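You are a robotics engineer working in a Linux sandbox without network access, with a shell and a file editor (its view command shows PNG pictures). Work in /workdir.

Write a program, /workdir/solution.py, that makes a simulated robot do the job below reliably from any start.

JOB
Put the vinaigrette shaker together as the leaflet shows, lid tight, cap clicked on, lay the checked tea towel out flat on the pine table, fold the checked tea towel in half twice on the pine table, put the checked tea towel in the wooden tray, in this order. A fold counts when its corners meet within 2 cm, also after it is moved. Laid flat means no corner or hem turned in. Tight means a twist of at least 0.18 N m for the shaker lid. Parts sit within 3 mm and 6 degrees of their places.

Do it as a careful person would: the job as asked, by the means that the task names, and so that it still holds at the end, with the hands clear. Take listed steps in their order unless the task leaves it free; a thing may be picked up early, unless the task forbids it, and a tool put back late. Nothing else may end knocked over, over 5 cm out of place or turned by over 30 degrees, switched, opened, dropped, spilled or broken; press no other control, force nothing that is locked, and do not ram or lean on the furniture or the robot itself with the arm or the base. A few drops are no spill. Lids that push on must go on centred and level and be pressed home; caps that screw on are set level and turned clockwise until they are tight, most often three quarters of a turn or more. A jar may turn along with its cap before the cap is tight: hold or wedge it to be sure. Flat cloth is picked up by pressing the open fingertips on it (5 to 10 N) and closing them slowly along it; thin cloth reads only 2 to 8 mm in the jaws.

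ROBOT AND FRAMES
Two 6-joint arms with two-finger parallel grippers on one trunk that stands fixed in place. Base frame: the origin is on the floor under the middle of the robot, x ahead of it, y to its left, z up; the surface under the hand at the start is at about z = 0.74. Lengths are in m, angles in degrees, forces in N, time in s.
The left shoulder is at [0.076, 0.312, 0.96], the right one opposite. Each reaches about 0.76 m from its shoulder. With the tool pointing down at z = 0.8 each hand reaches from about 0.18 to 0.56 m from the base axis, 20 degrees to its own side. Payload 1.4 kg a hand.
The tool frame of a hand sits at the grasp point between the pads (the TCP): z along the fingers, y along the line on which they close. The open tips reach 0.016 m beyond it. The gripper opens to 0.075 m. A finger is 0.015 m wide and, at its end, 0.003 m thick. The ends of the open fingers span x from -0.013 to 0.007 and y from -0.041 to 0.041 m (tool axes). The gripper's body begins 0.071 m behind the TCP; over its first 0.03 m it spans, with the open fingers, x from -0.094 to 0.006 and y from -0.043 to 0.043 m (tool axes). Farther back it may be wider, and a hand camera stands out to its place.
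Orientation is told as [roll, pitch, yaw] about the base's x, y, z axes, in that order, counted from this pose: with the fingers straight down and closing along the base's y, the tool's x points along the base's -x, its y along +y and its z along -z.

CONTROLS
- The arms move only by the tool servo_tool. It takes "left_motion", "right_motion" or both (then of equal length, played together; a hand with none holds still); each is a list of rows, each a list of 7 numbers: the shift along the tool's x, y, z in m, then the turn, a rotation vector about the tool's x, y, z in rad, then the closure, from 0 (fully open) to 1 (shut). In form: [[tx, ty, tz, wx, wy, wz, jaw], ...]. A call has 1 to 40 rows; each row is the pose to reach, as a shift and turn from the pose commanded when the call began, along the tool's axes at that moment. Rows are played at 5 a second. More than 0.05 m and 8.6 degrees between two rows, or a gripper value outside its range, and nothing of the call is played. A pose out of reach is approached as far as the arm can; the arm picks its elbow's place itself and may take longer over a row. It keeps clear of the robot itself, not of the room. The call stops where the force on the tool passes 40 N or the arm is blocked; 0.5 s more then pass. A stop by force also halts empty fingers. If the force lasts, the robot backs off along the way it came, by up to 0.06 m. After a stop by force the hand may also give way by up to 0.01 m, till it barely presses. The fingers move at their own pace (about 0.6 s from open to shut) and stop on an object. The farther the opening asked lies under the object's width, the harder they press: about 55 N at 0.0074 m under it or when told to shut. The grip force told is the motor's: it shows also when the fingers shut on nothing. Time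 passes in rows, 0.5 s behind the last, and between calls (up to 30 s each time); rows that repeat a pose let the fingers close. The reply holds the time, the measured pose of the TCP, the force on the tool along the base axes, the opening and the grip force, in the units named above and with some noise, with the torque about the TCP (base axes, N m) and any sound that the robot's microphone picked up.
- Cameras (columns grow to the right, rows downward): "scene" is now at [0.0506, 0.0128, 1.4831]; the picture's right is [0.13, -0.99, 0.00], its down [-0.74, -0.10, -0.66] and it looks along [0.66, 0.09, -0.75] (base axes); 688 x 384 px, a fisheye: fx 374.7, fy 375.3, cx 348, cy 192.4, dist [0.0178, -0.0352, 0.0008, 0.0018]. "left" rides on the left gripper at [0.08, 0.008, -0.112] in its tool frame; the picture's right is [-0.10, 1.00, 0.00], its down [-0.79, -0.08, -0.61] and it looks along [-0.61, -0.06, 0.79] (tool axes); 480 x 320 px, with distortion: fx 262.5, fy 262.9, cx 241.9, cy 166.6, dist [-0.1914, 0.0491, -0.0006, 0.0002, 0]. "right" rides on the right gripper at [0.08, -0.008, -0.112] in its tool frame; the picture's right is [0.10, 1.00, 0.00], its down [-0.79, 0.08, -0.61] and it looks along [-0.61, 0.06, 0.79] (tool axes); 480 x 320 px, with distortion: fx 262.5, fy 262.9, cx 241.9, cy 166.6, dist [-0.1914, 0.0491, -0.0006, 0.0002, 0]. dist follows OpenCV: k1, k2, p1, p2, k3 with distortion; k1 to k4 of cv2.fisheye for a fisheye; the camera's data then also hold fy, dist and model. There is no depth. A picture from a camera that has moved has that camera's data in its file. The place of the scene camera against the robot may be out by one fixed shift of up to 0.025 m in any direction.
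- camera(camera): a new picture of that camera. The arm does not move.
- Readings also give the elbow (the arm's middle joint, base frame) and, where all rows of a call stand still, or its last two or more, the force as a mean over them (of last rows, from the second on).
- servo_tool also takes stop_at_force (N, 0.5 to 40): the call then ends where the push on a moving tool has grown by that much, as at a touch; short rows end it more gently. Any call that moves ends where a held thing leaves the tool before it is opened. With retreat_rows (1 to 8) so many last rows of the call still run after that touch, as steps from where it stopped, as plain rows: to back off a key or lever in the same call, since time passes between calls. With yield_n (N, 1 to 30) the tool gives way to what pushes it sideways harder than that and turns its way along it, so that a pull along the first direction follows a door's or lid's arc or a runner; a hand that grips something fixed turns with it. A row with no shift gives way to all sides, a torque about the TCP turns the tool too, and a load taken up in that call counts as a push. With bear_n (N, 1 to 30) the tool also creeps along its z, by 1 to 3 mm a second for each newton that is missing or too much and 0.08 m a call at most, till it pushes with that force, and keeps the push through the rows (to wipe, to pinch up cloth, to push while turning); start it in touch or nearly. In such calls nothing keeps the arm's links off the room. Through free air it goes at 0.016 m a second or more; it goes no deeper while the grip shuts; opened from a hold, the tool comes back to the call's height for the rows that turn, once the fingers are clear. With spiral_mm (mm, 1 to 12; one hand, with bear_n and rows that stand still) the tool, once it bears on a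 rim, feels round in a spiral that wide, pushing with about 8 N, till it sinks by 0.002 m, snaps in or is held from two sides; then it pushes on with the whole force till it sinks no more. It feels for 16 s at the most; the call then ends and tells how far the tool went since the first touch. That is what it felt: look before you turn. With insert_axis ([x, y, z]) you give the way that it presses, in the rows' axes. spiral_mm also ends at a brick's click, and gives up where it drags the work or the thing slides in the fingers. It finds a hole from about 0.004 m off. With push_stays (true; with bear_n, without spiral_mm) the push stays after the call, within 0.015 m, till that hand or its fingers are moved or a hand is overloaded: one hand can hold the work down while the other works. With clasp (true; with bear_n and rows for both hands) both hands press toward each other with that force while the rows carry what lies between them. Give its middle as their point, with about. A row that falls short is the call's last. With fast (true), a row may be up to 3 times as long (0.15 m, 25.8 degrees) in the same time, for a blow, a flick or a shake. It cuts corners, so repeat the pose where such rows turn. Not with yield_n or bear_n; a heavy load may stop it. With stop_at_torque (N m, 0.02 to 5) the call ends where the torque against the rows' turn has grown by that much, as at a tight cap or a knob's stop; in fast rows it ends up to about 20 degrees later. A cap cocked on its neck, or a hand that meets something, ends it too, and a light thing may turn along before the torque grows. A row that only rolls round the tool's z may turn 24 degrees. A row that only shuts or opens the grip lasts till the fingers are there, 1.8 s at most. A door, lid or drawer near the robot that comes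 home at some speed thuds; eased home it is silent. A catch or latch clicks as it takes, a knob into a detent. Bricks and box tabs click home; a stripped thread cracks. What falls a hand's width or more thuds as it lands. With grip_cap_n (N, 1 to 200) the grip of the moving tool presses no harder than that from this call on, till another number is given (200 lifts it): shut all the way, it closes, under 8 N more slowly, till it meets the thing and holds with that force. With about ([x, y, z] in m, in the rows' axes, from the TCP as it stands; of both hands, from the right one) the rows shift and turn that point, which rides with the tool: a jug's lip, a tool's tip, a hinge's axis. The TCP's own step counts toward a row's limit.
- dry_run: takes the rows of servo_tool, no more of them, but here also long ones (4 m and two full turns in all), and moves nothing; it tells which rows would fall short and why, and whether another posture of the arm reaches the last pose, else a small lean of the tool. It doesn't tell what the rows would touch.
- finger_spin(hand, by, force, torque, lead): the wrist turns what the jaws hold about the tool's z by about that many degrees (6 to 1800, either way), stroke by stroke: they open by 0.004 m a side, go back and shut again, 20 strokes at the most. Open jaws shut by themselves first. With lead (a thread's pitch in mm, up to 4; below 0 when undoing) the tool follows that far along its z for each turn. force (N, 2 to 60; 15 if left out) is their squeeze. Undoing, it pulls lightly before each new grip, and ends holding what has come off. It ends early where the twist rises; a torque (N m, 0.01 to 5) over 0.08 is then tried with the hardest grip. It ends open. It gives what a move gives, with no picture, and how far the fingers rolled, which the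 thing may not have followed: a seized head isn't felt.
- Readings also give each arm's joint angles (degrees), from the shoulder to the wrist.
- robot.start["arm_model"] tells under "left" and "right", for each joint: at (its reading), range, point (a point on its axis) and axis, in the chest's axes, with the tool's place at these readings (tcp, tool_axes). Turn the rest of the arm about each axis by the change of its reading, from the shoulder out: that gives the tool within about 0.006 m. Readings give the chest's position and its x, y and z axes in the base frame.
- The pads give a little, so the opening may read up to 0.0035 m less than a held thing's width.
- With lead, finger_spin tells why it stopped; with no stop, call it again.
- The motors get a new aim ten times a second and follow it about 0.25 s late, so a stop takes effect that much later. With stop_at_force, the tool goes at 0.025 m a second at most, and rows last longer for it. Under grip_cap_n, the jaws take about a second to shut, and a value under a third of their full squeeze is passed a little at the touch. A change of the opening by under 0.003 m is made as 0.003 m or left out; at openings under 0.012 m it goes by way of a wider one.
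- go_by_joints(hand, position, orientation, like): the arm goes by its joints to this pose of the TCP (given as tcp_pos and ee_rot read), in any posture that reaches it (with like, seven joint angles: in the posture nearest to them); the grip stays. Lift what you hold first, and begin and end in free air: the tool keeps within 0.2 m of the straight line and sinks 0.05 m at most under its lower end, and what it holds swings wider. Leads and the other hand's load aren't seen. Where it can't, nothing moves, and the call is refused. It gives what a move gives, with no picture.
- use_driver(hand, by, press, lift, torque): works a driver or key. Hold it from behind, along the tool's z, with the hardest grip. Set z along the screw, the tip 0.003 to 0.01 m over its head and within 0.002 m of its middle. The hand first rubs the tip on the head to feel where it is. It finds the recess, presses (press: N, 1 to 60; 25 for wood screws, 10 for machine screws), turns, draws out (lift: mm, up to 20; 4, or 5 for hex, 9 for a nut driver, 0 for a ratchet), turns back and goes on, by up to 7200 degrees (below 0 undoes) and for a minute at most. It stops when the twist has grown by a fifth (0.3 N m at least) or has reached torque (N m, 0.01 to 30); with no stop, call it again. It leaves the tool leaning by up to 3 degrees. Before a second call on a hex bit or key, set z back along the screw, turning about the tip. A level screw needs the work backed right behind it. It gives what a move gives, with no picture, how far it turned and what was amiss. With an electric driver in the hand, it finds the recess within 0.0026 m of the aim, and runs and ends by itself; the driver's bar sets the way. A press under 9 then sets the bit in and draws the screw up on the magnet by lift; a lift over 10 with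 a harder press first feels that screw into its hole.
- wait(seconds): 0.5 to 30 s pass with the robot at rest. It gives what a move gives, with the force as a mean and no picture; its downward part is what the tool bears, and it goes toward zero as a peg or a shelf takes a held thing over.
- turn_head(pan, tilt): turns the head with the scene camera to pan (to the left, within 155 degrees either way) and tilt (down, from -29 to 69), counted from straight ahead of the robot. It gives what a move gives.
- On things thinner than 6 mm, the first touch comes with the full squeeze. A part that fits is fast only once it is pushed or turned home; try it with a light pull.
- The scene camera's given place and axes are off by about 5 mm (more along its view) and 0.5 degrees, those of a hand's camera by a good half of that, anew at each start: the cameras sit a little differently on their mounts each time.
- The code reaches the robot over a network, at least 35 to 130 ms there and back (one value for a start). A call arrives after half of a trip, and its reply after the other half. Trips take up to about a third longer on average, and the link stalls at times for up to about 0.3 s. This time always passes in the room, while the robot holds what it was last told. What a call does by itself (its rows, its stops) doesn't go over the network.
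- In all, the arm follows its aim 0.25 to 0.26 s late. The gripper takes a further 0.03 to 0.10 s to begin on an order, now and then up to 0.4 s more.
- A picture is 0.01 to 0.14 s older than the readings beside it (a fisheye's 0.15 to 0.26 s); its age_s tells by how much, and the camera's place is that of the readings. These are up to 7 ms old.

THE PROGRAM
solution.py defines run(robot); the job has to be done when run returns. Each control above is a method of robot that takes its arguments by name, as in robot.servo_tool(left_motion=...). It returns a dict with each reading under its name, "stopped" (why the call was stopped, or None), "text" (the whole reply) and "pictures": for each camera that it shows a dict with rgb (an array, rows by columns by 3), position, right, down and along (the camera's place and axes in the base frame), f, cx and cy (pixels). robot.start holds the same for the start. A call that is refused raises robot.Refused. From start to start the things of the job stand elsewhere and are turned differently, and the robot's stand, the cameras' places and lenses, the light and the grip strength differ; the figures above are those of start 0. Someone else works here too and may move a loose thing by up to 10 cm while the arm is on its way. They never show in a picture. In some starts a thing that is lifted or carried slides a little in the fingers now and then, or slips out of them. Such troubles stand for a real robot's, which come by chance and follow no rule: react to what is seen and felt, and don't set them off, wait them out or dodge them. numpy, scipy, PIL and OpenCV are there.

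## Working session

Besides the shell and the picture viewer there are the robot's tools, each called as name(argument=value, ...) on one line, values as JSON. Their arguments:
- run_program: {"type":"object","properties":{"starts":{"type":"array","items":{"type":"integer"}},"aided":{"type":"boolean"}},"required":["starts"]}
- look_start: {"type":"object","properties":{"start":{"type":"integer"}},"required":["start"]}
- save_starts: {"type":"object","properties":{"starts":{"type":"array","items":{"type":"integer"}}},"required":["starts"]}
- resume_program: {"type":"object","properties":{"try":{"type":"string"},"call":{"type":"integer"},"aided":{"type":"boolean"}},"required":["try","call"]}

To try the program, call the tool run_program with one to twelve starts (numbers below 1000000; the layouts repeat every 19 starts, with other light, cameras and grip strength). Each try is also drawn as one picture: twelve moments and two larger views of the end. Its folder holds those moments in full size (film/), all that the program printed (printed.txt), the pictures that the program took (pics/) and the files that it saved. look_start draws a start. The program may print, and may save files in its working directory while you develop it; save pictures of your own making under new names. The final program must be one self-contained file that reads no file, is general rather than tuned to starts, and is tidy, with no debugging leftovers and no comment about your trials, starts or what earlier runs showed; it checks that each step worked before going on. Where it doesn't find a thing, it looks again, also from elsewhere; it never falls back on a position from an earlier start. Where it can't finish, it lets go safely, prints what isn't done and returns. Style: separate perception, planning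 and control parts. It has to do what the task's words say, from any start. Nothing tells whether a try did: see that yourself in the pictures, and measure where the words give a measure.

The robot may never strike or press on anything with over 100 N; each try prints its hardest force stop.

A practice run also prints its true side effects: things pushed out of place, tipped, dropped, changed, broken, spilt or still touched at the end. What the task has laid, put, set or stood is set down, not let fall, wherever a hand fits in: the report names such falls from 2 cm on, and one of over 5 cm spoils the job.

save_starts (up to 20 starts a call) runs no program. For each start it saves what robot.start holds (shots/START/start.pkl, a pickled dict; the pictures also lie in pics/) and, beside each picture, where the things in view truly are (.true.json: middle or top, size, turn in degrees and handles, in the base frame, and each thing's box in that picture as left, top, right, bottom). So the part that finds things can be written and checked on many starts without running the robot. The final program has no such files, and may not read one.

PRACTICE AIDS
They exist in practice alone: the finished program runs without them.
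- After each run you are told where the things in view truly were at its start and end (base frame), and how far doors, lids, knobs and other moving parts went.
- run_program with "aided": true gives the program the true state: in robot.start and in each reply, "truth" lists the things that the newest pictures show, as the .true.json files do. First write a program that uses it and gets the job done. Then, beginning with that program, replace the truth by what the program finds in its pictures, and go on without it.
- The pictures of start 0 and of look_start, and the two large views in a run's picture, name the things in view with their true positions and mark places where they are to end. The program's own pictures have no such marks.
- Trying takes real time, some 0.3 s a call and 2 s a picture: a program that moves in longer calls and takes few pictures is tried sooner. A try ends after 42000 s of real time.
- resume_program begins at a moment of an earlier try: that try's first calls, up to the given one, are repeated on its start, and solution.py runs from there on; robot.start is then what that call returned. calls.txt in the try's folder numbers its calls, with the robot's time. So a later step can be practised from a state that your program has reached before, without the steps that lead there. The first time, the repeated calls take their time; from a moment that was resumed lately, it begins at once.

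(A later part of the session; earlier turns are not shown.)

run_program(starts=[171,173,175,176,178,179,181,183,184,187,188,189], aided=true)

```text
start 171: the program ran to its end; ended at 68 s after 33 calls; force stops 0; side effects: none; picture: runs/135_start171/film.png
truly, at the start (base frame, m): vinaigrette shaker middle [0.379, 0.209, 0.807], turned 16.0 degrees; strainer insert middle [0.478, 0.251, 0.754], turned 120.0 degrees; shaker lid middle [0.338, 0.304, 0.766], turned -9.0 degrees; spout cap middle [0.278, 0.161, 0.753], turned -159.0 degrees; checked tea towel middle [0.366, -0.056, 0.764], its own corners [[0.399, -0.111, 0.741], [0.241, -0.029, 0.741], [0.31, -0.112, 0.751], [0.552, -0.01, 0.741]], 16% lying open; pine table top [0.535, -0.1, 0.74], turned -90.0 degrees; linen tray top [0.347, -0.467, 0.745], turned -91.0 degrees; prep board middle [0.355, 0.25, 0.743], turned -92.0 degrees; wooden tray middle [0.347, -0.467, 0.755], turned -91.0 degrees
truly, at the end (base frame, m): vinaigrette shaker middle [0.379, 0.209, 0.807], turned 16.0 degrees; strainer insert middle [0.478, 0.251, 0.754], turned 120.0 degrees; shaker lid middle [0.338, 0.304, 0.766], turned -9.0 degrees; spout cap middle [0.278, 0.161, 0.753], turned -159.0 degrees; checked tea towel middle [0.366, -0.056, 0.764], its own corners [[0.399, -0.111, 0.741], [0.241, -0.029, 0.741], [0.31, -0.112, 0.751], [0.552, -0.01, 0.741]], 16% lying open; pine table top [0.535, -0.1, 0.74], turned -90.0 degrees; linen tray top [0.347, -0.467, 0.745], turned -91.0 degrees; wooden tray middle [0.347, -0.467, 0.755], turned -91.0 degrees; prep board middle [0.355, 0.25, 0.743], turned -92.0 degrees
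[33] lution.py", line 929, in fit_any_way
    guesses = [part_at(kind, part.middle, -part.axis)] * (kind.tall and part.fallen or kind is BOTTLE and first[1] < 0.42)
              ~~~~~~~~~~~~~~~~~~~~~~~~~~~~~~~~~~~~~~~~~^~~~~~~~~~~~~~~~~~~~~~~~~~~~~~~~~~~~~~~~~~~~~~~~~~~~~~~~~~~~~~~~~~~
TypeError: can't multiply sequence by non-int of type 'numpy.bool'

real 91 calls 33

start 173: the program ran to its end; ended at 1757 s after 712 calls; force stops 0; side effects: none; picture: runs/135_start173/film.png
truly, at the start (base frame, m): vinaigrette shaker middle [0.562, 0.237, 0.768], turned 83.0 degrees; strainer insert middle [0.364, 0.342, 0.754], turned 13.0 degrees; shaker lid middle [0.264, 0.346, 0.766], turned -23.0 degrees; spout cap middle [0.333, 0.216, 0.755], turned -74.0 degrees; checked tea towel middle [0.435, -0.066, 0.766], its own corners [[0.465, -0.124, 0.741], [0.314, -0.036, 0.741], [0.35, -0.122, 0.741], [0.614, -0.011, 0.741]], 16% lying open; pine table top [0.535, -0.05, 0.74], turned -90.0 degrees; linen tray top [0.325, -0.364, 0.745], turned -98.0 degrees; prep board middle [0.36, 0.299, 0.743], turned -93.0 degrees; wooden tray middle [0.325, -0.364, 0.755], turned -98.0 degrees
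truly, at the end (base frame, m): vinaigrette shaker middle [0.194, 0.084, 0.768], turned 61.0 degrees; strainer insert middle [0.361, 0.348, 0.754], turned 11.0 degrees; shaker lid middle [0.262, 0.357, 0.766], turned -25.0 degrees; spout cap middle [0.404, 0.152, 0.749], turned -128.0 degrees; checked tea towel middle [0.531, -0.016, 0.752], its own corners [[0.44, 0.132, 0.75], [0.54, -0.212, 0.772], [0.605, -0.039, 0.741], [0.564, 0.203, 0.741]], 31% lying open; pine table top [0.535, -0.05, 0.74], turned -90.0 degrees; linen tray top [0.325, -0.364, 0.745], turned -98.0 degrees; wooden tray middle [0.325, -0.364, 0.755], turned -98.0 degrees; prep board middle [0.356, 0.307, 0.743], turned -95.0 degrees
[86] SHAKER FAILED tall and part.fallen or kind is BOTTLE and first[1] < 0.42)
              ~~~~~~~~~~~~~~~~~~~~~~~~~~~~~~~~~~~~~~~~~^~~~~~~~~~~~~~~~~~~~~~~~~~~~~~~~~~~~~~~~~~~~~~~~~~~~~~~~~~~~~~~~~~~
TypeError: can't multiply sequence by non-int of type 'numpy.bool'

[89] shaker 188 lid[0.264, 0.346, 0.766]t0y-23 cap[0.333, 0.216, 0.755]t0y-74
[450] TROUBLE 1026 setting an array element with a sequence. The requ ['take_corners', 'press_on', 'straight']
Stopped, as the towel does not come to lie flat. Not done: lay the towel out flat; fold the towel twice; put the towel in the tray; see that the board is in its place.
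real 5040 calls 712

start 175: the program ran to its end; ended at 1742 s after 696 calls; force stops 0; side effects: none; picture: runs/135_start175/film.png
truly, at the start (base frame, m): vinaigrette shaker middle [0.57, 0.222, 0.767], turned 89.0 degrees; strainer insert middle [0.386, 0.317, 0.754], turned -179.0 degrees; shaker lid middle [0.357, 0.236, 0.766], turned 172.0 degrees; spout cap middle [0.298, 0.166, 0.755], turned 30.0 degrees; checked tea towel middle [0.369, -0.174, 0.766], its own corners [[0.394, -0.236, 0.741], [0.241, -0.13, 0.741], [0.279, -0.227, 0.749], [0.556, -0.156, 0.741]], 17% lying open; pine table top [0.535, -0.1, 0.74], turned -90.0 degrees; linen tray top [0.345, -0.468, 0.745], turned -90.0 degrees; prep board middle [0.355, 0.25, 0.743], turned -90.0 degrees; wooden tray middle [0.345, -0.468, 0.755], turned -90.0 degrees
truly, at the end (base frame, m): vinaigrette shaker middle [0.387, 0.456, 0.8], turned -156.0 degrees; strainer insert middle [0.386, 0.317, 0.754], turned -179.0 degrees; shaker lid middle [0.357, 0.236, 0.766], turned 172.0 degrees; spout cap middle [0.308, 0.171, 0.755], turned 31.0 degrees; checked tea towel middle [0.362, -0.141, 0.744], its own corners [[0.566, -0.346, 0.744], [0.269, -0.199, 0.773], [0.198, 0.117, 0.758], [0.264, -0.321, 0.745]], 59% lying open; pine table top [0.535, -0.1, 0.74], turned -90.0 degrees; linen tray top [0.338, -0.481, 0.745], turned -89.0 degrees; wooden tray middle [0.338, -0.481, 0.755], turned -89.0 degrees; prep board middle [0.355, 0.25, 0.743], turned -90.0 degrees
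[88] SHAKER FAILED tall and part.fallen or kind is BOTTLE and first[1] < 0.42)
              ~~~~~~~~~~~~~~~~~~~~~~~~~~~~~~~~~~~~~~~~~^~~~~~~~~~~~~~~~~~~~~~~~~~~~~~~~~~~~~~~~~~~~~~~~~~~~~~~~~~~~~~~~~~~
TypeError: can't multiply sequence by non-int of type 'numpy.bool'

[91] shaker 200 lid[0.357, 0.236, 0.766]t0y172 cap[0.298, 0.166, 0.755]t0y30
[224] flat 502 [1 8 1 1] [492 344 490 357] [610 596] 0.99 0.767
[263] checked 612 [360 260] [355 248] 13 -5 near [-2 13] far [-1 -27] z [1 5 4 5]
[304] both? -15 0.0023 [4, 6, 55, 60]
[346] checked 821 [186 260] [175 249] 13 -1 [[4 -28] [-9 -12] [-6 -4]] z [1 1 5 12] max 28
[421] shut 0.0031 [[6 -27] [-10 -12] [-14 25]] z [1 1 4 9] max 57
[429] checked 989 [196 260] [187 258] 15 -93 [[3 -27] [-7 -12] [-7 18]] z [6 6 10 13] max 46
[429] TROUBLE 989 the folds have come apart on the way into the tray ['checked']
[458] TROUBLE 1089 the towel's lowest corner is out of reach ['trail']
Stopped, as the towel does not come to lie flat. Not done: lay the towel out flat; fold the towel twice; put the towel in the tray; see that the board is in its place.
real 4723 calls 696

start 176: the program ran to its end; ended at 2359 s after 1044 calls; force stops 0; side effects: none; picture: runs/135_start176/film.png
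truly, at the start (base frame, m): vinaigrette shaker middle [0.568, 0.199, 0.767], turned 81.0 degrees; strainer insert middle [0.406, 0.342, 0.754], turned -126.0 degrees; shaker lid middle [0.308, 0.396, 0.764], turned -136.0 degrees; spout cap middle [0.326, 0.236, 0.755], turned -21.0 degrees; checked tea towel middle [0.372, -0.029, 0.764], its own corners [[0.402, -0.085, 0.741], [0.246, 0.004, 0.741], [0.295, -0.093, 0.743], [0.57, -0.007, 0.741]], 16% lying open; pine table top [0.535, -0.05, 0.74], turned -90.0 degrees; linen tray top [0.336, -0.437, 0.745], turned -99.0 degrees; prep board middle [0.36, 0.296, 0.743], turned -94.0 degrees
truly, at the end (base frame, m): vinaigrette shaker middle [0.434, 0.177, 0.768], turned -95.0 degrees; strainer insert middle [0.418, 0.343, 0.754], turned -129.0 degrees; shaker lid middle [0.324, 0.421, 0.762], turned -134.0 degrees; spout cap middle [0.333, 0.242, 0.755], turned -23.0 degrees; checked tea towel middle [0.345, -0.44, 0.749], its own corners [[0.237, -0.323, 0.752], [0.264, -0.341, 0.758], [0.269, -0.331, 0.746], [0.24, -0.323, 0.746]], 27% lying open; pine table top [0.535, -0.05, 0.74], turned -90.0 degrees; linen tray top [0.335, -0.439, 0.745], turned -99.0 degrees; wooden tray middle [0.335, -0.439, 0.755], turned -99.0 degrees; prep board middle [0.371, 0.301, 0.743], turned -97.0 degrees
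[47] TROUBLE 111 stopped in row 8 (left hand): the held thing left  ['base', 'upright', 'pick']
[123] SHAKER FAILED tall and part.fallen or kind is BOTTLE and first[1] < 0.42)
              ~~~~~~~~~~~~~~~~~~~~~~~~~~~~~~~~~~~~~~~~~^~~~~~~~~~~~~~~~~~~~~~~~~~~~~~~~~~~~~~~~~~~~~~~~~~~~~~~~~~~~~~~~~~~
TypeError: can't multiply sequence by non-int of type 'numpy.bool'

[126] shaker 281 lid[0.308, 0.396, 0.764]t11y-136 cap[0.326, 0.236, 0.755]t0y-21
[398] flat 907 [1 11 4 1] [493 352 491 355] [613 598] 0.97 0.756
[436] checked 1007 [363 249] [353 245] 13 -5 near [8 -20] far [-25 23] z [1 1 1 1]
[439] TROUBLE 1015 the towel is not where it was ['take_corners', 'raise_ruck', 'press_ridges']
[444] checked 1026 [363 249] [353 245] 14 -5 near [8 -20] far [-25 23] z [1 1 1 1]
[478] both? 5 0.0019 [1, 1, 43, 66]
[512] checked 1188 [190 263] [174 257] 20 -12 [[-26 48] [-1 43] [-22 31]] z [2 9 11 14] max 55
[512] TROUBLE 1188 the corners of the second fold do not meet ['checked']
[768] flat 1778 [6 11 5 1] [490 349 491 354] [618 589] 0.96 0.751
[805] checked 1880 [368 249] [358 243] 14 -3 near [20 11] far [-18 -19] z [7 19 5 10]
[841] both? 8 0.0022 [6, 10, 53, 54]
[878] checked 2052 [195 264] [184 260] 18 5 [[2 31] [-2 4] [15 20]] z [1 1 10 16] max 31
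It may be that the corners of the second fold do not meet.
[982] shut 0 [[-1 31] [-3 2] [9 31]] z [1 1 9 13] max 34
[1002] shut 0.0032 [[0 30] [-2 2] [9 31]] z [1 1 9 13] max 34
[1010] checked 2304 [189 272] [186 262] 15 -103 [[1 30] [1 -3] [12 27]] z [6 6 12 18] max 34
It may be that the folds have come apart on the way into the tray.
[1010] in tray 5
real 5821 calls 1044

start 178: the program ran to its end; ended at 71 s after 33 calls; force stops 0; side effects: none; picture: runs/135_start178/film.png
truly, at the start (base frame, m): vinaigrette shaker middle [0.412, 0.199, 0.807], turned 68.0 degrees; strainer insert middle [0.397, 0.331, 0.754], turned -109.0 degrees; shaker lid middle [0.308, 0.271, 0.766], turned 86.0 degrees; spout cap middle [0.28, 0.192, 0.753], turned -58.0 degrees; checked tea towel middle [0.34, -0.112, 0.767], its own corners [[0.363, -0.171, 0.741], [0.219, -0.064, 0.741], [0.258, -0.162, 0.745], [0.501, -0.062, 0.741]], 16% lying open; pine table top [0.535, -0.1, 0.74], turned -90.0 degrees; linen tray top [0.331, -0.417, 0.745], turned -102.0 degrees; prep board middle [0.312, 0.282, 0.743], turned -100.0 degrees; wooden tray middle [0.331, -0.417, 0.755], turned -102.0 degrees
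truly, at the end (base frame, m): vinaigrette shaker middle [0.412, 0.199, 0.807], turned 68.0 degrees; strainer insert middle [0.397, 0.331, 0.754], turned -109.0 degrees; shaker lid middle [0.308, 0.271, 0.766], turned 86.0 degrees; spout cap middle [0.28, 0.192, 0.753], turned -58.0 degrees; checked tea towel middle [0.34, -0.112, 0.767], its own corners [[0.363, -0.171, 0.741], [0.219, -0.064, 0.741], [0.258, -0.162, 0.745], [0.501, -0.062, 0.741]], 16% lying open; pine table top [0.535, -0.1, 0.74], turned -90.0 degrees; linen tray top [0.331, -0.417, 0.745], turned -102.0 degrees; wooden tray middle [0.331, -0.417, 0.755], turned -102.0 degrees; prep board middle [0.312, 0.282, 0.743], turned -100.0 degrees
[33] lution.py", line 929, in fit_any_way
    guesses = [part_at(kind, part.middle, -part.axis)] * (kind.tall and part.fallen or kind is BOTTLE and first[1] < 0.42)
              ~~~~~~~~~~~~~~~~~~~~~~~~~~~~~~~~~~~~~~~~~^~~~~~~~~~~~~~~~~~~~~~~~~~~~~~~~~~~~~~~~~~~~~~~~~~~~~~~~~~~~~~~~~~~
TypeError: can't multiply sequence by non-int of type 'numpy.bool'

real 89 calls 33

start 179: the program ran to its end; ended at 1797 s after 778 calls; force stops 0; side effects: none; picture: runs/135_start179/film.png
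truly, at the start (base frame, m): vinaigrette shaker middle [0.536, 0.107, 0.767], turned 39.0 degrees; strainer insert middle [0.456, 0.277, 0.754], turned -48.0 degrees; shaker lid middle [0.321, 0.347, 0.765], turned 180.0 degrees; spout cap middle [0.251, 0.076, 0.748], turned 106.0 degrees; checked tea towel middle [0.362, -0.097, 0.768], its own corners [[0.382, -0.158, 0.741], [0.245, -0.047, 0.741], [0.283, -0.144, 0.752], [0.552, -0.065, 0.741]], 16% lying open; pine table top [0.535, -0.1, 0.74], turned -90.0 degrees; linen tray top [0.34, -0.494, 0.745], turned -97.0 degrees; prep board middle [0.362, 0.258, 0.743], turned -88.0 degrees; wooden tray middle [0.34, -0.494, 0.755], turned -97.0 degrees
truly, at the end (base frame, m): vinaigrette shaker middle [0.41, 0.174, 0.768], turned 80.0 degrees; strainer insert middle [0.458, 0.3, 0.754], turned -47.0 degrees; shaker lid middle [0.322, 0.379, 0.764], turned -180.0 degrees; checked tea towel middle [0.417, -0.086, 0.743], its own corners [[0.233, 0.147, 0.752], [0.266, -0.337, 0.741], [0.565, -0.328, 0.741], [0.539, 0.159, 0.741]], 89% lying open; pine table top [0.535, -0.1, 0.74], turned -90.0 degrees; linen tray top [0.34, -0.494, 0.745], turned -97.0 degrees; wooden tray middle [0.34, -0.494, 0.755], turned -97.0 degrees; prep board middle [0.364, 0.286, 0.743], turned -88.0 degrees
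[92] SHAKER FAILED tall and part.fallen or kind is BOTTLE and first[1] < 0.42)
              ~~~~~~~~~~~~~~~~~~~~~~~~~~~~~~~~~~~~~~~~~^~~~~~~~~~~~~~~~~~~~~~~~~~~~~~~~~~~~~~~~~~~~~~~~~~~~~~~~~~~~~~~~~~~
TypeError: can't multiply sequence by non-int of type 'numpy.bool'

[95] shaker 210 lid[0.321, 0.347, 0.765]t13y180 cap[0.251, 0.076, 0.748]t0y106
[738] TROUBLE 1701 a pose is out of the right arm's reach ['pat', 'straight', 'follow']
Stopped, as the towel does not come to lie flat. Not done: lay the towel out flat; fold the towel twice; put the towel in the tray; see that the board is in its place.
real 4713 calls 778

start 181: the program ran to its end; ended at 69 s after 33 calls; force stops 0; side effects: none; picture: runs/135_start181/film.png
truly, at the start (base frame, m): vinaigrette shaker middle [0.459, 0.108, 0.8], turned -180.0 degrees; strainer insert middle [0.391, 0.342, 0.752], turned 60.0 degrees; shaker lid middle [0.251, 0.28, 0.766], turned 120.0 degrees; spout cap middle [0.321, 0.061, 0.748], turned -24.0 degrees; checked tea towel middle [0.406, -0.083, 0.765], its own corners [[0.442, -0.137, 0.741], [0.28, -0.06, 0.742], [0.319, -0.151, 0.741], [0.585, -0.034, 0.741]], 16% lying open; linen tray top [0.348, -0.493, 0.745], turned -86.0 degrees; prep board middle [0.355, 0.25, 0.743], turned -90.0 degrees
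truly, at the end (base frame, m): vinaigrette shaker middle [0.459, 0.108, 0.8], turned -180.0 degrees; strainer insert middle [0.391, 0.342, 0.752], turned 60.0 degrees; shaker lid middle [0.251, 0.28, 0.766], turned 120.0 degrees; spout cap middle [0.321, 0.061, 0.748], turned -24.0 degrees; checked tea towel middle [0.406, -0.083, 0.765], its own corners [[0.442, -0.137, 0.741], [0.28, -0.06, 0.742], [0.319, -0.151, 0.741], [0.585, -0.034, 0.741]], 16% lying open; linen tray top [0.348, -0.493, 0.745], turned -86.0 degrees; wooden tray middle [0.348, -0.493, 0.755], turned -86.0 degrees; prep board middle [0.355, 0.25, 0.743], turned -90.0 degrees
[33] lution.py", line 929, in fit_any_way
    guesses = [part_at(kind, part.middle, -part.axis)] * (kind.tall and part.fallen or kind is BOTTLE and first[1] < 0.42)
              ~~~~~~~~~~~~~~~~~~~~~~~~~~~~~~~~~~~~~~~~~^~~~~~~~~~~~~~~~~~~~~~~~~~~~~~~~~~~~~~~~~~~~~~~~~~~~~~~~~~~~~~~~~~~
TypeError: can't multiply sequence by non-int of type 'numpy.bool'

real 87 calls 33

start 183: the program ran to its end; ended at 1843 s after 798 calls; force stops 0; side effects: none; picture: runs/135_start183/film.png
truly, at the start (base frame, m): vinaigrette shaker middle [0.509, 0.074, 0.767], turned -155.0 degrees; strainer insert middle [0.448, 0.303, 0.754], turned 159.0 degrees; shaker lid middle [0.282, 0.337, 0.766], turned -8.0 degrees; spout cap middle [0.346, 0.157, 0.753], turned 35.0 degrees; checked tea towel middle [0.399, -0.081, 0.766], its own corners [[0.431, -0.139, 0.741], [0.279, -0.05, 0.741], [0.314, -0.144, 0.741], [0.57, -0.023, 0.741]], 16% lying open; pine table top [0.535, -0.1, 0.74], turned -90.0 degrees; linen tray top [0.352, -0.455, 0.745], turned -83.0 degrees; prep board middle [0.36, 0.251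, 0.743], turned -91.0 degrees; wooden tray middle [0.352, -0.455, 0.755], turned -83.0 degrees
truly, at the end (base frame, m): vinaigrette shaker middle [0.386, 0.454, 0.8], turned -110.0 degrees; strainer insert middle [0.449, 0.304, 0.754], turned 159.0 degrees; shaker lid middle [0.283, 0.339, 0.766], turned -8.0 degrees; spout cap middle [0.203, -0.009, 0.748], turned -153.0 degrees; checked tea towel middle [0.391, -0.059, 0.743], its own corners [[0.224, 0.182, 0.751], [0.201, -0.279, 0.741], [0.545, -0.305, 0.759], [0.549, 0.182, 0.741]], 93% lying open; pine table top [0.535, -0.1, 0.74], turned -90.0 degrees; linen tray top [0.352, -0.455, 0.745], turned -83.0 degrees; wooden tray middle [0.352, -0.455, 0.755], turned -83.0 degrees; prep board middle [0.361, 0.252, 0.743], turned -92.0 degrees
[107] SHAKER FAILED tall and part.fallen or kind is BOTTLE and first[1] < 0.42)
              ~~~~~~~~~~~~~~~~~~~~~~~~~~~~~~~~~~~~~~~~~^~~~~~~~~~~~~~~~~~~~~~~~~~~~~~~~~~~~~~~~~~~~~~~~~~~~~~~~~~~~~~~~~~~
TypeError: can't multiply sequence by non-int of type 'numpy.bool'

[110] shaker 243 lid[0.282, 0.337, 0.766]t0y-8 cap[0.346, 0.157, 0.753]t21y35
[257] flat 584 [5 9 1 1] [484 350 495 358] [602 607] 0.98 0.758
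[295] checked 682 [368 244] [362 237] 13 -5 near [-25 25] far [20 9] z [1 5 2 9]
[331] both? 0 0.0029 [1, 9, 55, 72]
[364] checked 834 [188 253] [188 243] 17 -4 [[-19 12] [6 14] [-22 32]] z [1 1 1 7] max 39
[462] TROUBLE 1023 the folded towel does not slide into place ['square_up']
[467] checked 1030 [276 191] [264 175] 38 12 [[-68 -25] [-62 -49] [-75 -42]] z [1 1 1 3] max 86
[493] TROUBLE 1118 the towel's lowest corner is out of reach ['trail']
[712] TROUBLE 1637 the right hand has no hold on the towel ['lay_out', 'stretch', 'carry']
Stopped, as the towel does not come to lie flat. Not done: lay the towel out flat; fold the towel twice; put the towel in the tray; see that the board is in its place.
real 4717 calls 798

start 184: the program ran to its end; ended at 68 s after 33 calls; force stops 0; side effects: none; picture: runs/135_start184/film.png
truly, at the start (base frame, m): vinaigrette shaker middle [0.437, 0.268, 0.807], turned -147.0 degrees; strainer insert middle [0.399, 0.439, 0.753], turned 103.0 degrees; shaker lid middle [0.306, 0.414, 0.766], turned -23.0 degrees; spout cap middle [0.327, 0.159, 0.748], turned -173.0 degrees; checked tea towel middle [0.364, -0.018, 0.769], its own corners [[0.379, -0.076, 0.741], [0.249, 0.04, 0.741], [0.273, -0.06, 0.753], [0.561, -0.004, 0.741]], 16% lying open; pine table top [0.535, 0.0, 0.74], turned -90.0 degrees; linen tray top [0.329, -0.378, 0.745], turned -81.0 degrees; prep board middle [0.355, 0.35, 0.743], turned -90.0 degrees; wooden tray middle [0.329, -0.378, 0.755], turned -81.0 degrees
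truly, at the end (base frame, m): vinaigrette shaker middle [0.437, 0.268, 0.807], turned -147.0 degrees; strainer insert middle [0.399, 0.439, 0.753], turned 103.0 degrees; shaker lid middle [0.306, 0.414, 0.766], turned -23.0 degrees; spout cap middle [0.327, 0.159, 0.748], turned -173.0 degrees; checked tea towel middle [0.364, -0.018, 0.769], its own corners [[0.379, -0.076, 0.741], [0.249, 0.04, 0.741], [0.273, -0.06, 0.753], [0.561, -0.004, 0.741]], 16% lying open; pine table top [0.535, 0.0, 0.74], turned -90.0 degrees; linen tray top [0.329, -0.378, 0.745], turned -81.0 degrees; wooden tray middle [0.329, -0.378, 0.755], turned -81.0 degrees; prep board middle [0.355, 0.35, 0.743], turned -90.0 degrees
[33] lution.py", line 929, in fit_any_way
    guesses = [part_at(kind, part.middle, -part.axis)] * (kind.tall and part.fallen or kind is BOTTLE and first[1] < 0.42)
              ~~~~~~~~~~~~~~~~~~~~~~~~~~~~~~~~~~~~~~~~~^~~~~~~~~~~~~~~~~~~~~~~~~~~~~~~~~~~~~~~~~~~~~~~~~~~~~~~~~~~~~~~~~~~
TypeError: can't multiply sequence by non-int of type 'numpy.bool'

real 92 calls 33

start 187: the program ran to its end; ended at 70 s after 33 calls; force stops 0; side effects: none; picture: runs/135_start187/film.png
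truly, at the start (base frame, m): vinaigrette shaker middle [0.387, -0.028, 0.8], turned 142.0 degrees; strainer insert middle [0.367, 0.234, 0.754], turned -14.0 degrees; shaker lid middle [0.485, 0.213, 0.764], turned -16.0 degrees; spout cap middle [0.331, 0.096, 0.755], turned 177.0 degrees; checked tea towel middle [0.419, -0.219, 0.763], its own corners [[0.443, -0.276, 0.741], [0.299, -0.169, 0.741], [0.334, -0.27, 0.749], [0.609, -0.188, 0.742]], 17% lying open; pine table top [0.535, -0.2, 0.74], turned -90.0 degrees; linen tray top [0.335, -0.552, 0.745], turned -80.0 degrees; prep board middle [0.353, 0.152, 0.743], turned -91.0 degrees; wooden tray middle [0.335, -0.552, 0.755], turned -80.0 degrees
truly, at the end (base frame, m): vinaigrette shaker middle [0.387, -0.028, 0.8], turned 142.0 degrees; strainer insert middle [0.367, 0.234, 0.754], turned -14.0 degrees; shaker lid middle [0.485, 0.213, 0.764], turned -16.0 degrees; spout cap middle [0.331, 0.096, 0.755], turned 177.0 degrees; checked tea towel middle [0.419, -0.219, 0.763], its own corners [[0.443, -0.276, 0.741], [0.299, -0.169, 0.741], [0.334, -0.27, 0.749], [0.609, -0.188, 0.742]], 17% lying open; pine table top [0.535, -0.2, 0.74], turned -90.0 degrees; linen tray top [0.335, -0.552, 0.745], turned -80.0 degrees; wooden tray middle [0.335, -0.552, 0.755], turned -80.0 degrees
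[33] lution.py", line 929, in fit_any_way
    guesses = [part_at(kind, part.middle, -part.axis)] * (kind.tall and part.fallen or kind is BOTTLE and first[1] < 0.42)
              ~~~~~~~~~~~~~~~~~~~~~~~~~~~~~~~~~~~~~~~~~^~~~~~~~~~~~~~~~~~~~~~~~~~~~~~~~~~~~~~~~~~~~~~~~~~~~~~~~~~~~~~~~~~~
TypeError: can't multiply sequence by non-int of type 'numpy.bool'

real 74 calls 33

start 188: the program ran to its end; ended at 915 s after 405 calls; force stops 0; side effects: none; picture: runs/135_start188/film.png
truly, at the start (base frame, m): vinaigrette shaker middle [0.412, 0.078, 0.767], turned -9.0 degrees; strainer insert middle [0.419, 0.279, 0.754], turned 81.0 degrees; shaker lid middle [0.32, 0.309, 0.766], turned -132.0 degrees; spout cap middle [0.344, 0.199, 0.755], turned 171.0 degrees; checked tea towel middle [0.355, -0.07, 0.765], its own corners [[0.375, -0.129, 0.741], [0.243, -0.02, 0.741], [0.276, -0.127, 0.746], [0.555, -0.071, 0.741]], 18% lying open; pine table top [0.535, -0.1, 0.74], turned -90.0 degrees; linen tray top [0.349, -0.45, 0.745], turned -76.0 degrees; prep board middle [0.355, 0.25, 0.743], turned -90.0 degrees; wooden tray middle [0.349, -0.45, 0.755], turned -76.0 degrees
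truly, at the end (base frame, m): vinaigrette shaker middle [0.381, 0.439, 0.8], turned 110.0 degrees; strainer insert middle [0.419, 0.279, 0.754], turned 81.0 degrees; shaker lid middle [0.321, 0.308, 0.766], turned -132.0 degrees; spout cap middle [0.349, 0.215, 0.755], turned 171.0 degrees; checked tea towel middle [0.348, -0.445, 0.749], its own corners [[0.22, -0.38, 0.746], [0.224, -0.379, 0.748], [0.212, -0.382, 0.751], [0.212, -0.386, 0.756]], 25% lying open; pine table top [0.535, -0.1, 0.74], turned -90.0 degrees; linen tray top [0.349, -0.45, 0.745], turned -76.0 degrees; wooden tray middle [0.349, -0.45, 0.755], turned -76.0 degrees; prep board middle [0.355, 0.25, 0.743], turned -90.0 degrees
[72] TROUBLE 169 stopped in row 15 (left hand): the held thing left ['base', 'upright', 'put']
[98] TROUBLE 223 stopped in row 7 (left hand): the held thing left  ['base', 'upright', 'pick']
[138] SHAKER FAILED tall and part.fallen or kind is BOTTLE and first[1] < 0.42)
              ~~~~~~~~~~~~~~~~~~~~~~~~~~~~~~~~~~~~~~~~~^~~~~~~~~~~~~~~~~~~~~~~~~~~~~~~~~~~~~~~~~~~~~~~~~~~~~~~~~~~~~~~~~~~
TypeError: can't multiply sequence by non-int of type 'numpy.bool'

[141] shaker 306 lid[0.32, 0.309, 0.766]t0y-132 cap[0.344, 0.199, 0.755]t0y171
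[237] flat 530 [1 4 10 8] [495 350 494 357] [610 606] 0.98 0.767
[274] checked 633 [360 248] [353 244] 8 0 near [0 -1] far [1 -7] z [2 10 1 3]
[310] both? 5 0.0026 [1, 3, 56, 71]
[343] checked 788 [183 259] [174 254] 14 5 [[-4 6] [-9 -7] [-5 -11]] z [1 2 4 9] max 18
[396] shut 0.004 [[-3 6] [-8 -8] [-8 -5]] z [1 2 4 10] max 15
[404] checked 914 [182 252] [183 249] 8 -78 [[0 4] [0 -8] [4 -9]] z [6 8 11 16] max 16
[404] in tray -13
real 1978 calls 405

start 189: the program ran to its end; ended at 73 s after 33 calls; force stops 0; side effects: none; picture: runs/135_start189/film.png
truly, at the start (base frame, m): vinaigrette shaker middle [0.419, 0.075, 0.807], turned 136.0 degrees; strainer insert middle [0.47, 0.217, 0.754], turned -52.0 degrees; shaker lid middle [0.308, 0.17, 0.766], turned 96.0 degrees; spout cap middle [0.291, -0.061, 0.748], turned 94.0 degrees; checked tea towel middle [0.359, -0.156, 0.766], its own corners [[0.372, -0.222, 0.741], [0.252, -0.096, 0.741], [0.272, -0.195, 0.744], [0.553, -0.143, 0.742]], 16% lying open; pine table top [0.535, -0.2, 0.74], turned -90.0 degrees; linen tray top [0.344, -0.559, 0.745], turned -75.0 degrees; prep board middle [0.355, 0.15, 0.743], turned -90.0 degrees
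truly, at the end (base frame, m): vinaigrette shaker middle [0.419, 0.075, 0.807], turned 136.0 degrees; strainer insert middle [0.47, 0.217, 0.754], turned -52.0 degrees; shaker lid middle [0.308, 0.17, 0.766], turned 96.0 degrees; spout cap middle [0.291, -0.061, 0.748], turned 94.0 degrees; checked tea towel middle [0.359, -0.156, 0.766], its own corners [[0.372, -0.222, 0.741], [0.252, -0.096, 0.741], [0.272, -0.195, 0.744], [0.553, -0.143, 0.742]], 16% lying open; pine table top [0.535, -0.2, 0.74], turned -90.0 degrees; linen tray top [0.344, -0.559, 0.745], turned -75.0 degrees; wooden tray middle [0.344, -0.559, 0.755], turned -75.0 degrees
[33] lution.py", line 929, in fit_any_way
    guesses = [part_at(kind, part.middle, -part.axis)] * (kind.tall and part.fallen or kind is BOTTLE and first[1] < 0.42)
              ~~~~~~~~~~~~~~~~~~~~~~~~~~~~~~~~~~~~~~~~~^~~~~~~~~~~~~~~~~~~~~~~~~~~~~~~~~~~~~~~~~~~~~~~~~~~~~~~~~~~~~~~~~~~
TypeError: can't multiply sequence by non-int of type 'numpy.bool'

real 88 calls 33
```

```bash
cd /workdir/dev; wc -l src/*; grep -n "fit_any_way" -r src; sed -n '/def fit_any_way/,/^    def [a-z_]*(self.*/p' src/24_parts.py | head -60
```

```text
   224 src/10_geometry.py
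   257 src/20_view.py
   104 src/22_calibration.py
    77 src/23_layout.py
   406 src/24_parts.py
   250 src/26_cloth.py
   344 src/30_planning.py
   308 src/32_cloth_planning.py
   284 src/40_control.py
    56 src/50_job.py
   381 src/52_shaker.py
   474 src/60_towel.py
   235 src/62_folds.py
    94 src/64_stow.py
    55 src/70_run.py
  3549 total
src/52_shaker.py:50:            part, support = fit_any_way(guess, self.shots_of(guess), self.layout.board)
src/24_parts.py:261:def fit_any_way(part, shots, board):
src/24_parts.py:386:        part, support = fit_any_way(part_at(kind, vec(SHELF.place(cell), z), axis), shots, board)
def fit_any_way(part, shots, board):
    """Like fit_resting, but tries the other ways in which the part can lie where the pictures leave a doubt."""
    def merit(fit):
        return fit[1] + 0.1 * any(shows_hollow(shot, fit[0]) for shot in shots) + 0.03 * (fit is first and kind.tall)

    kind, first = part.kind, fit_resting(part, shots, board)
    guesses = [part_at(kind, part.middle, -part.axis)] * (kind.tall and part.fallen or kind is BOTTLE and first[1] < 0.42)
    if kind is STRAINER or part.fallen or first[1] < (0.9 if kind is CAP else 0.75):
        for tilt, way in itertools.product(ATTITUDES.get(kind, ()), range(0, 360, 45)):
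            if 0 < tilt < 170 or not way:
                guess = part_at(kind, first[0].middle, rotation(heading(way) * tilt) @ UP)
                guesses.append(resting(guess, at_height(guess.middle, support_under(guess, board))))
    return max([first] + [fit_resting(guess, shots, board) for guess in guesses], key=merit)


def grip_on(part, hand):
    """A part's pose in the frame of a hand, once the flat pads have closed on it."""
    axis, middle, across = unit(hand.R.T @ part.axis * (1, 0, 1)), hand.to_local(part.middle) * (1, 0, 1), vec(0, 1, 0)
    return Pose(middle - axis * part.kind.height / 2, np.c_[np.cross(across, axis), across, axis])


def fit_held(part, shot):
    """Fits a part in the fingers, where it can slide along the pads and pivot between them."""
    spread, bloom = (vec(1.3, 0.7, 2.5, 1, 2), 1.5) if part.kind is CAP else (vec(4, 0.7, 4, 1.5, 6), 0.2)
    guesses = [Part(part.kind, part.pose.shifted(shot.view.hand.R[:, 2] * slid)) for slid in (0, 0.006)]
    fits = [fit_part(guess, [shot], spread, (8, 5, 3, 2), bloom=bloom) for guess in guesses]
    return fits[int(fits[1][1] > fits[0][1] + 0.1)]


SHELF = Grid((0.17, 0.68), (-0.30, 0.58), 0.002)


def blurred(image, radius):
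    return cv2.filter2D(image.astype(np.float32), -1, disc(radius) / np.float32(disc(radius).sum()))


def around(image, radius):
    """What lies at this radius from each cell, in twelve directions."""
    shifts = (np.c_[np.eye(2), radius * heading(angle)[:2]] for angle in range(0, 360, 30))
    return np.array([cv2.warpAffine(image, shift, image.shape[::-1]) for shift in shifts])


def agreed(shots, cue, z, score, reach=0):
    """The mean of the views' scores on a level, low where few of them see it."""
    weights = [shot.weight(cue, z, reach) for shot in shots]
    return sum(score(shot, z) * weight for shot, weight in zip(shots, weights)) / (sum(weights) + 0.25)


def teal_disc(shots, z):
    return blurred(agreed(shots, "teal", z, lambda shot, z: shot.level(shot.images["teal"], z)), 14)


def lid_scores(shots):
    yield teal_disc(shots, TABLE + 0.02), TABLE + 0.024, UP


def tinted(shots, level):
    return agreed(shots, "glass", level, lambda shot, z: shot.level(np.clip(shot.images["glass"], 0, 1), z))
```

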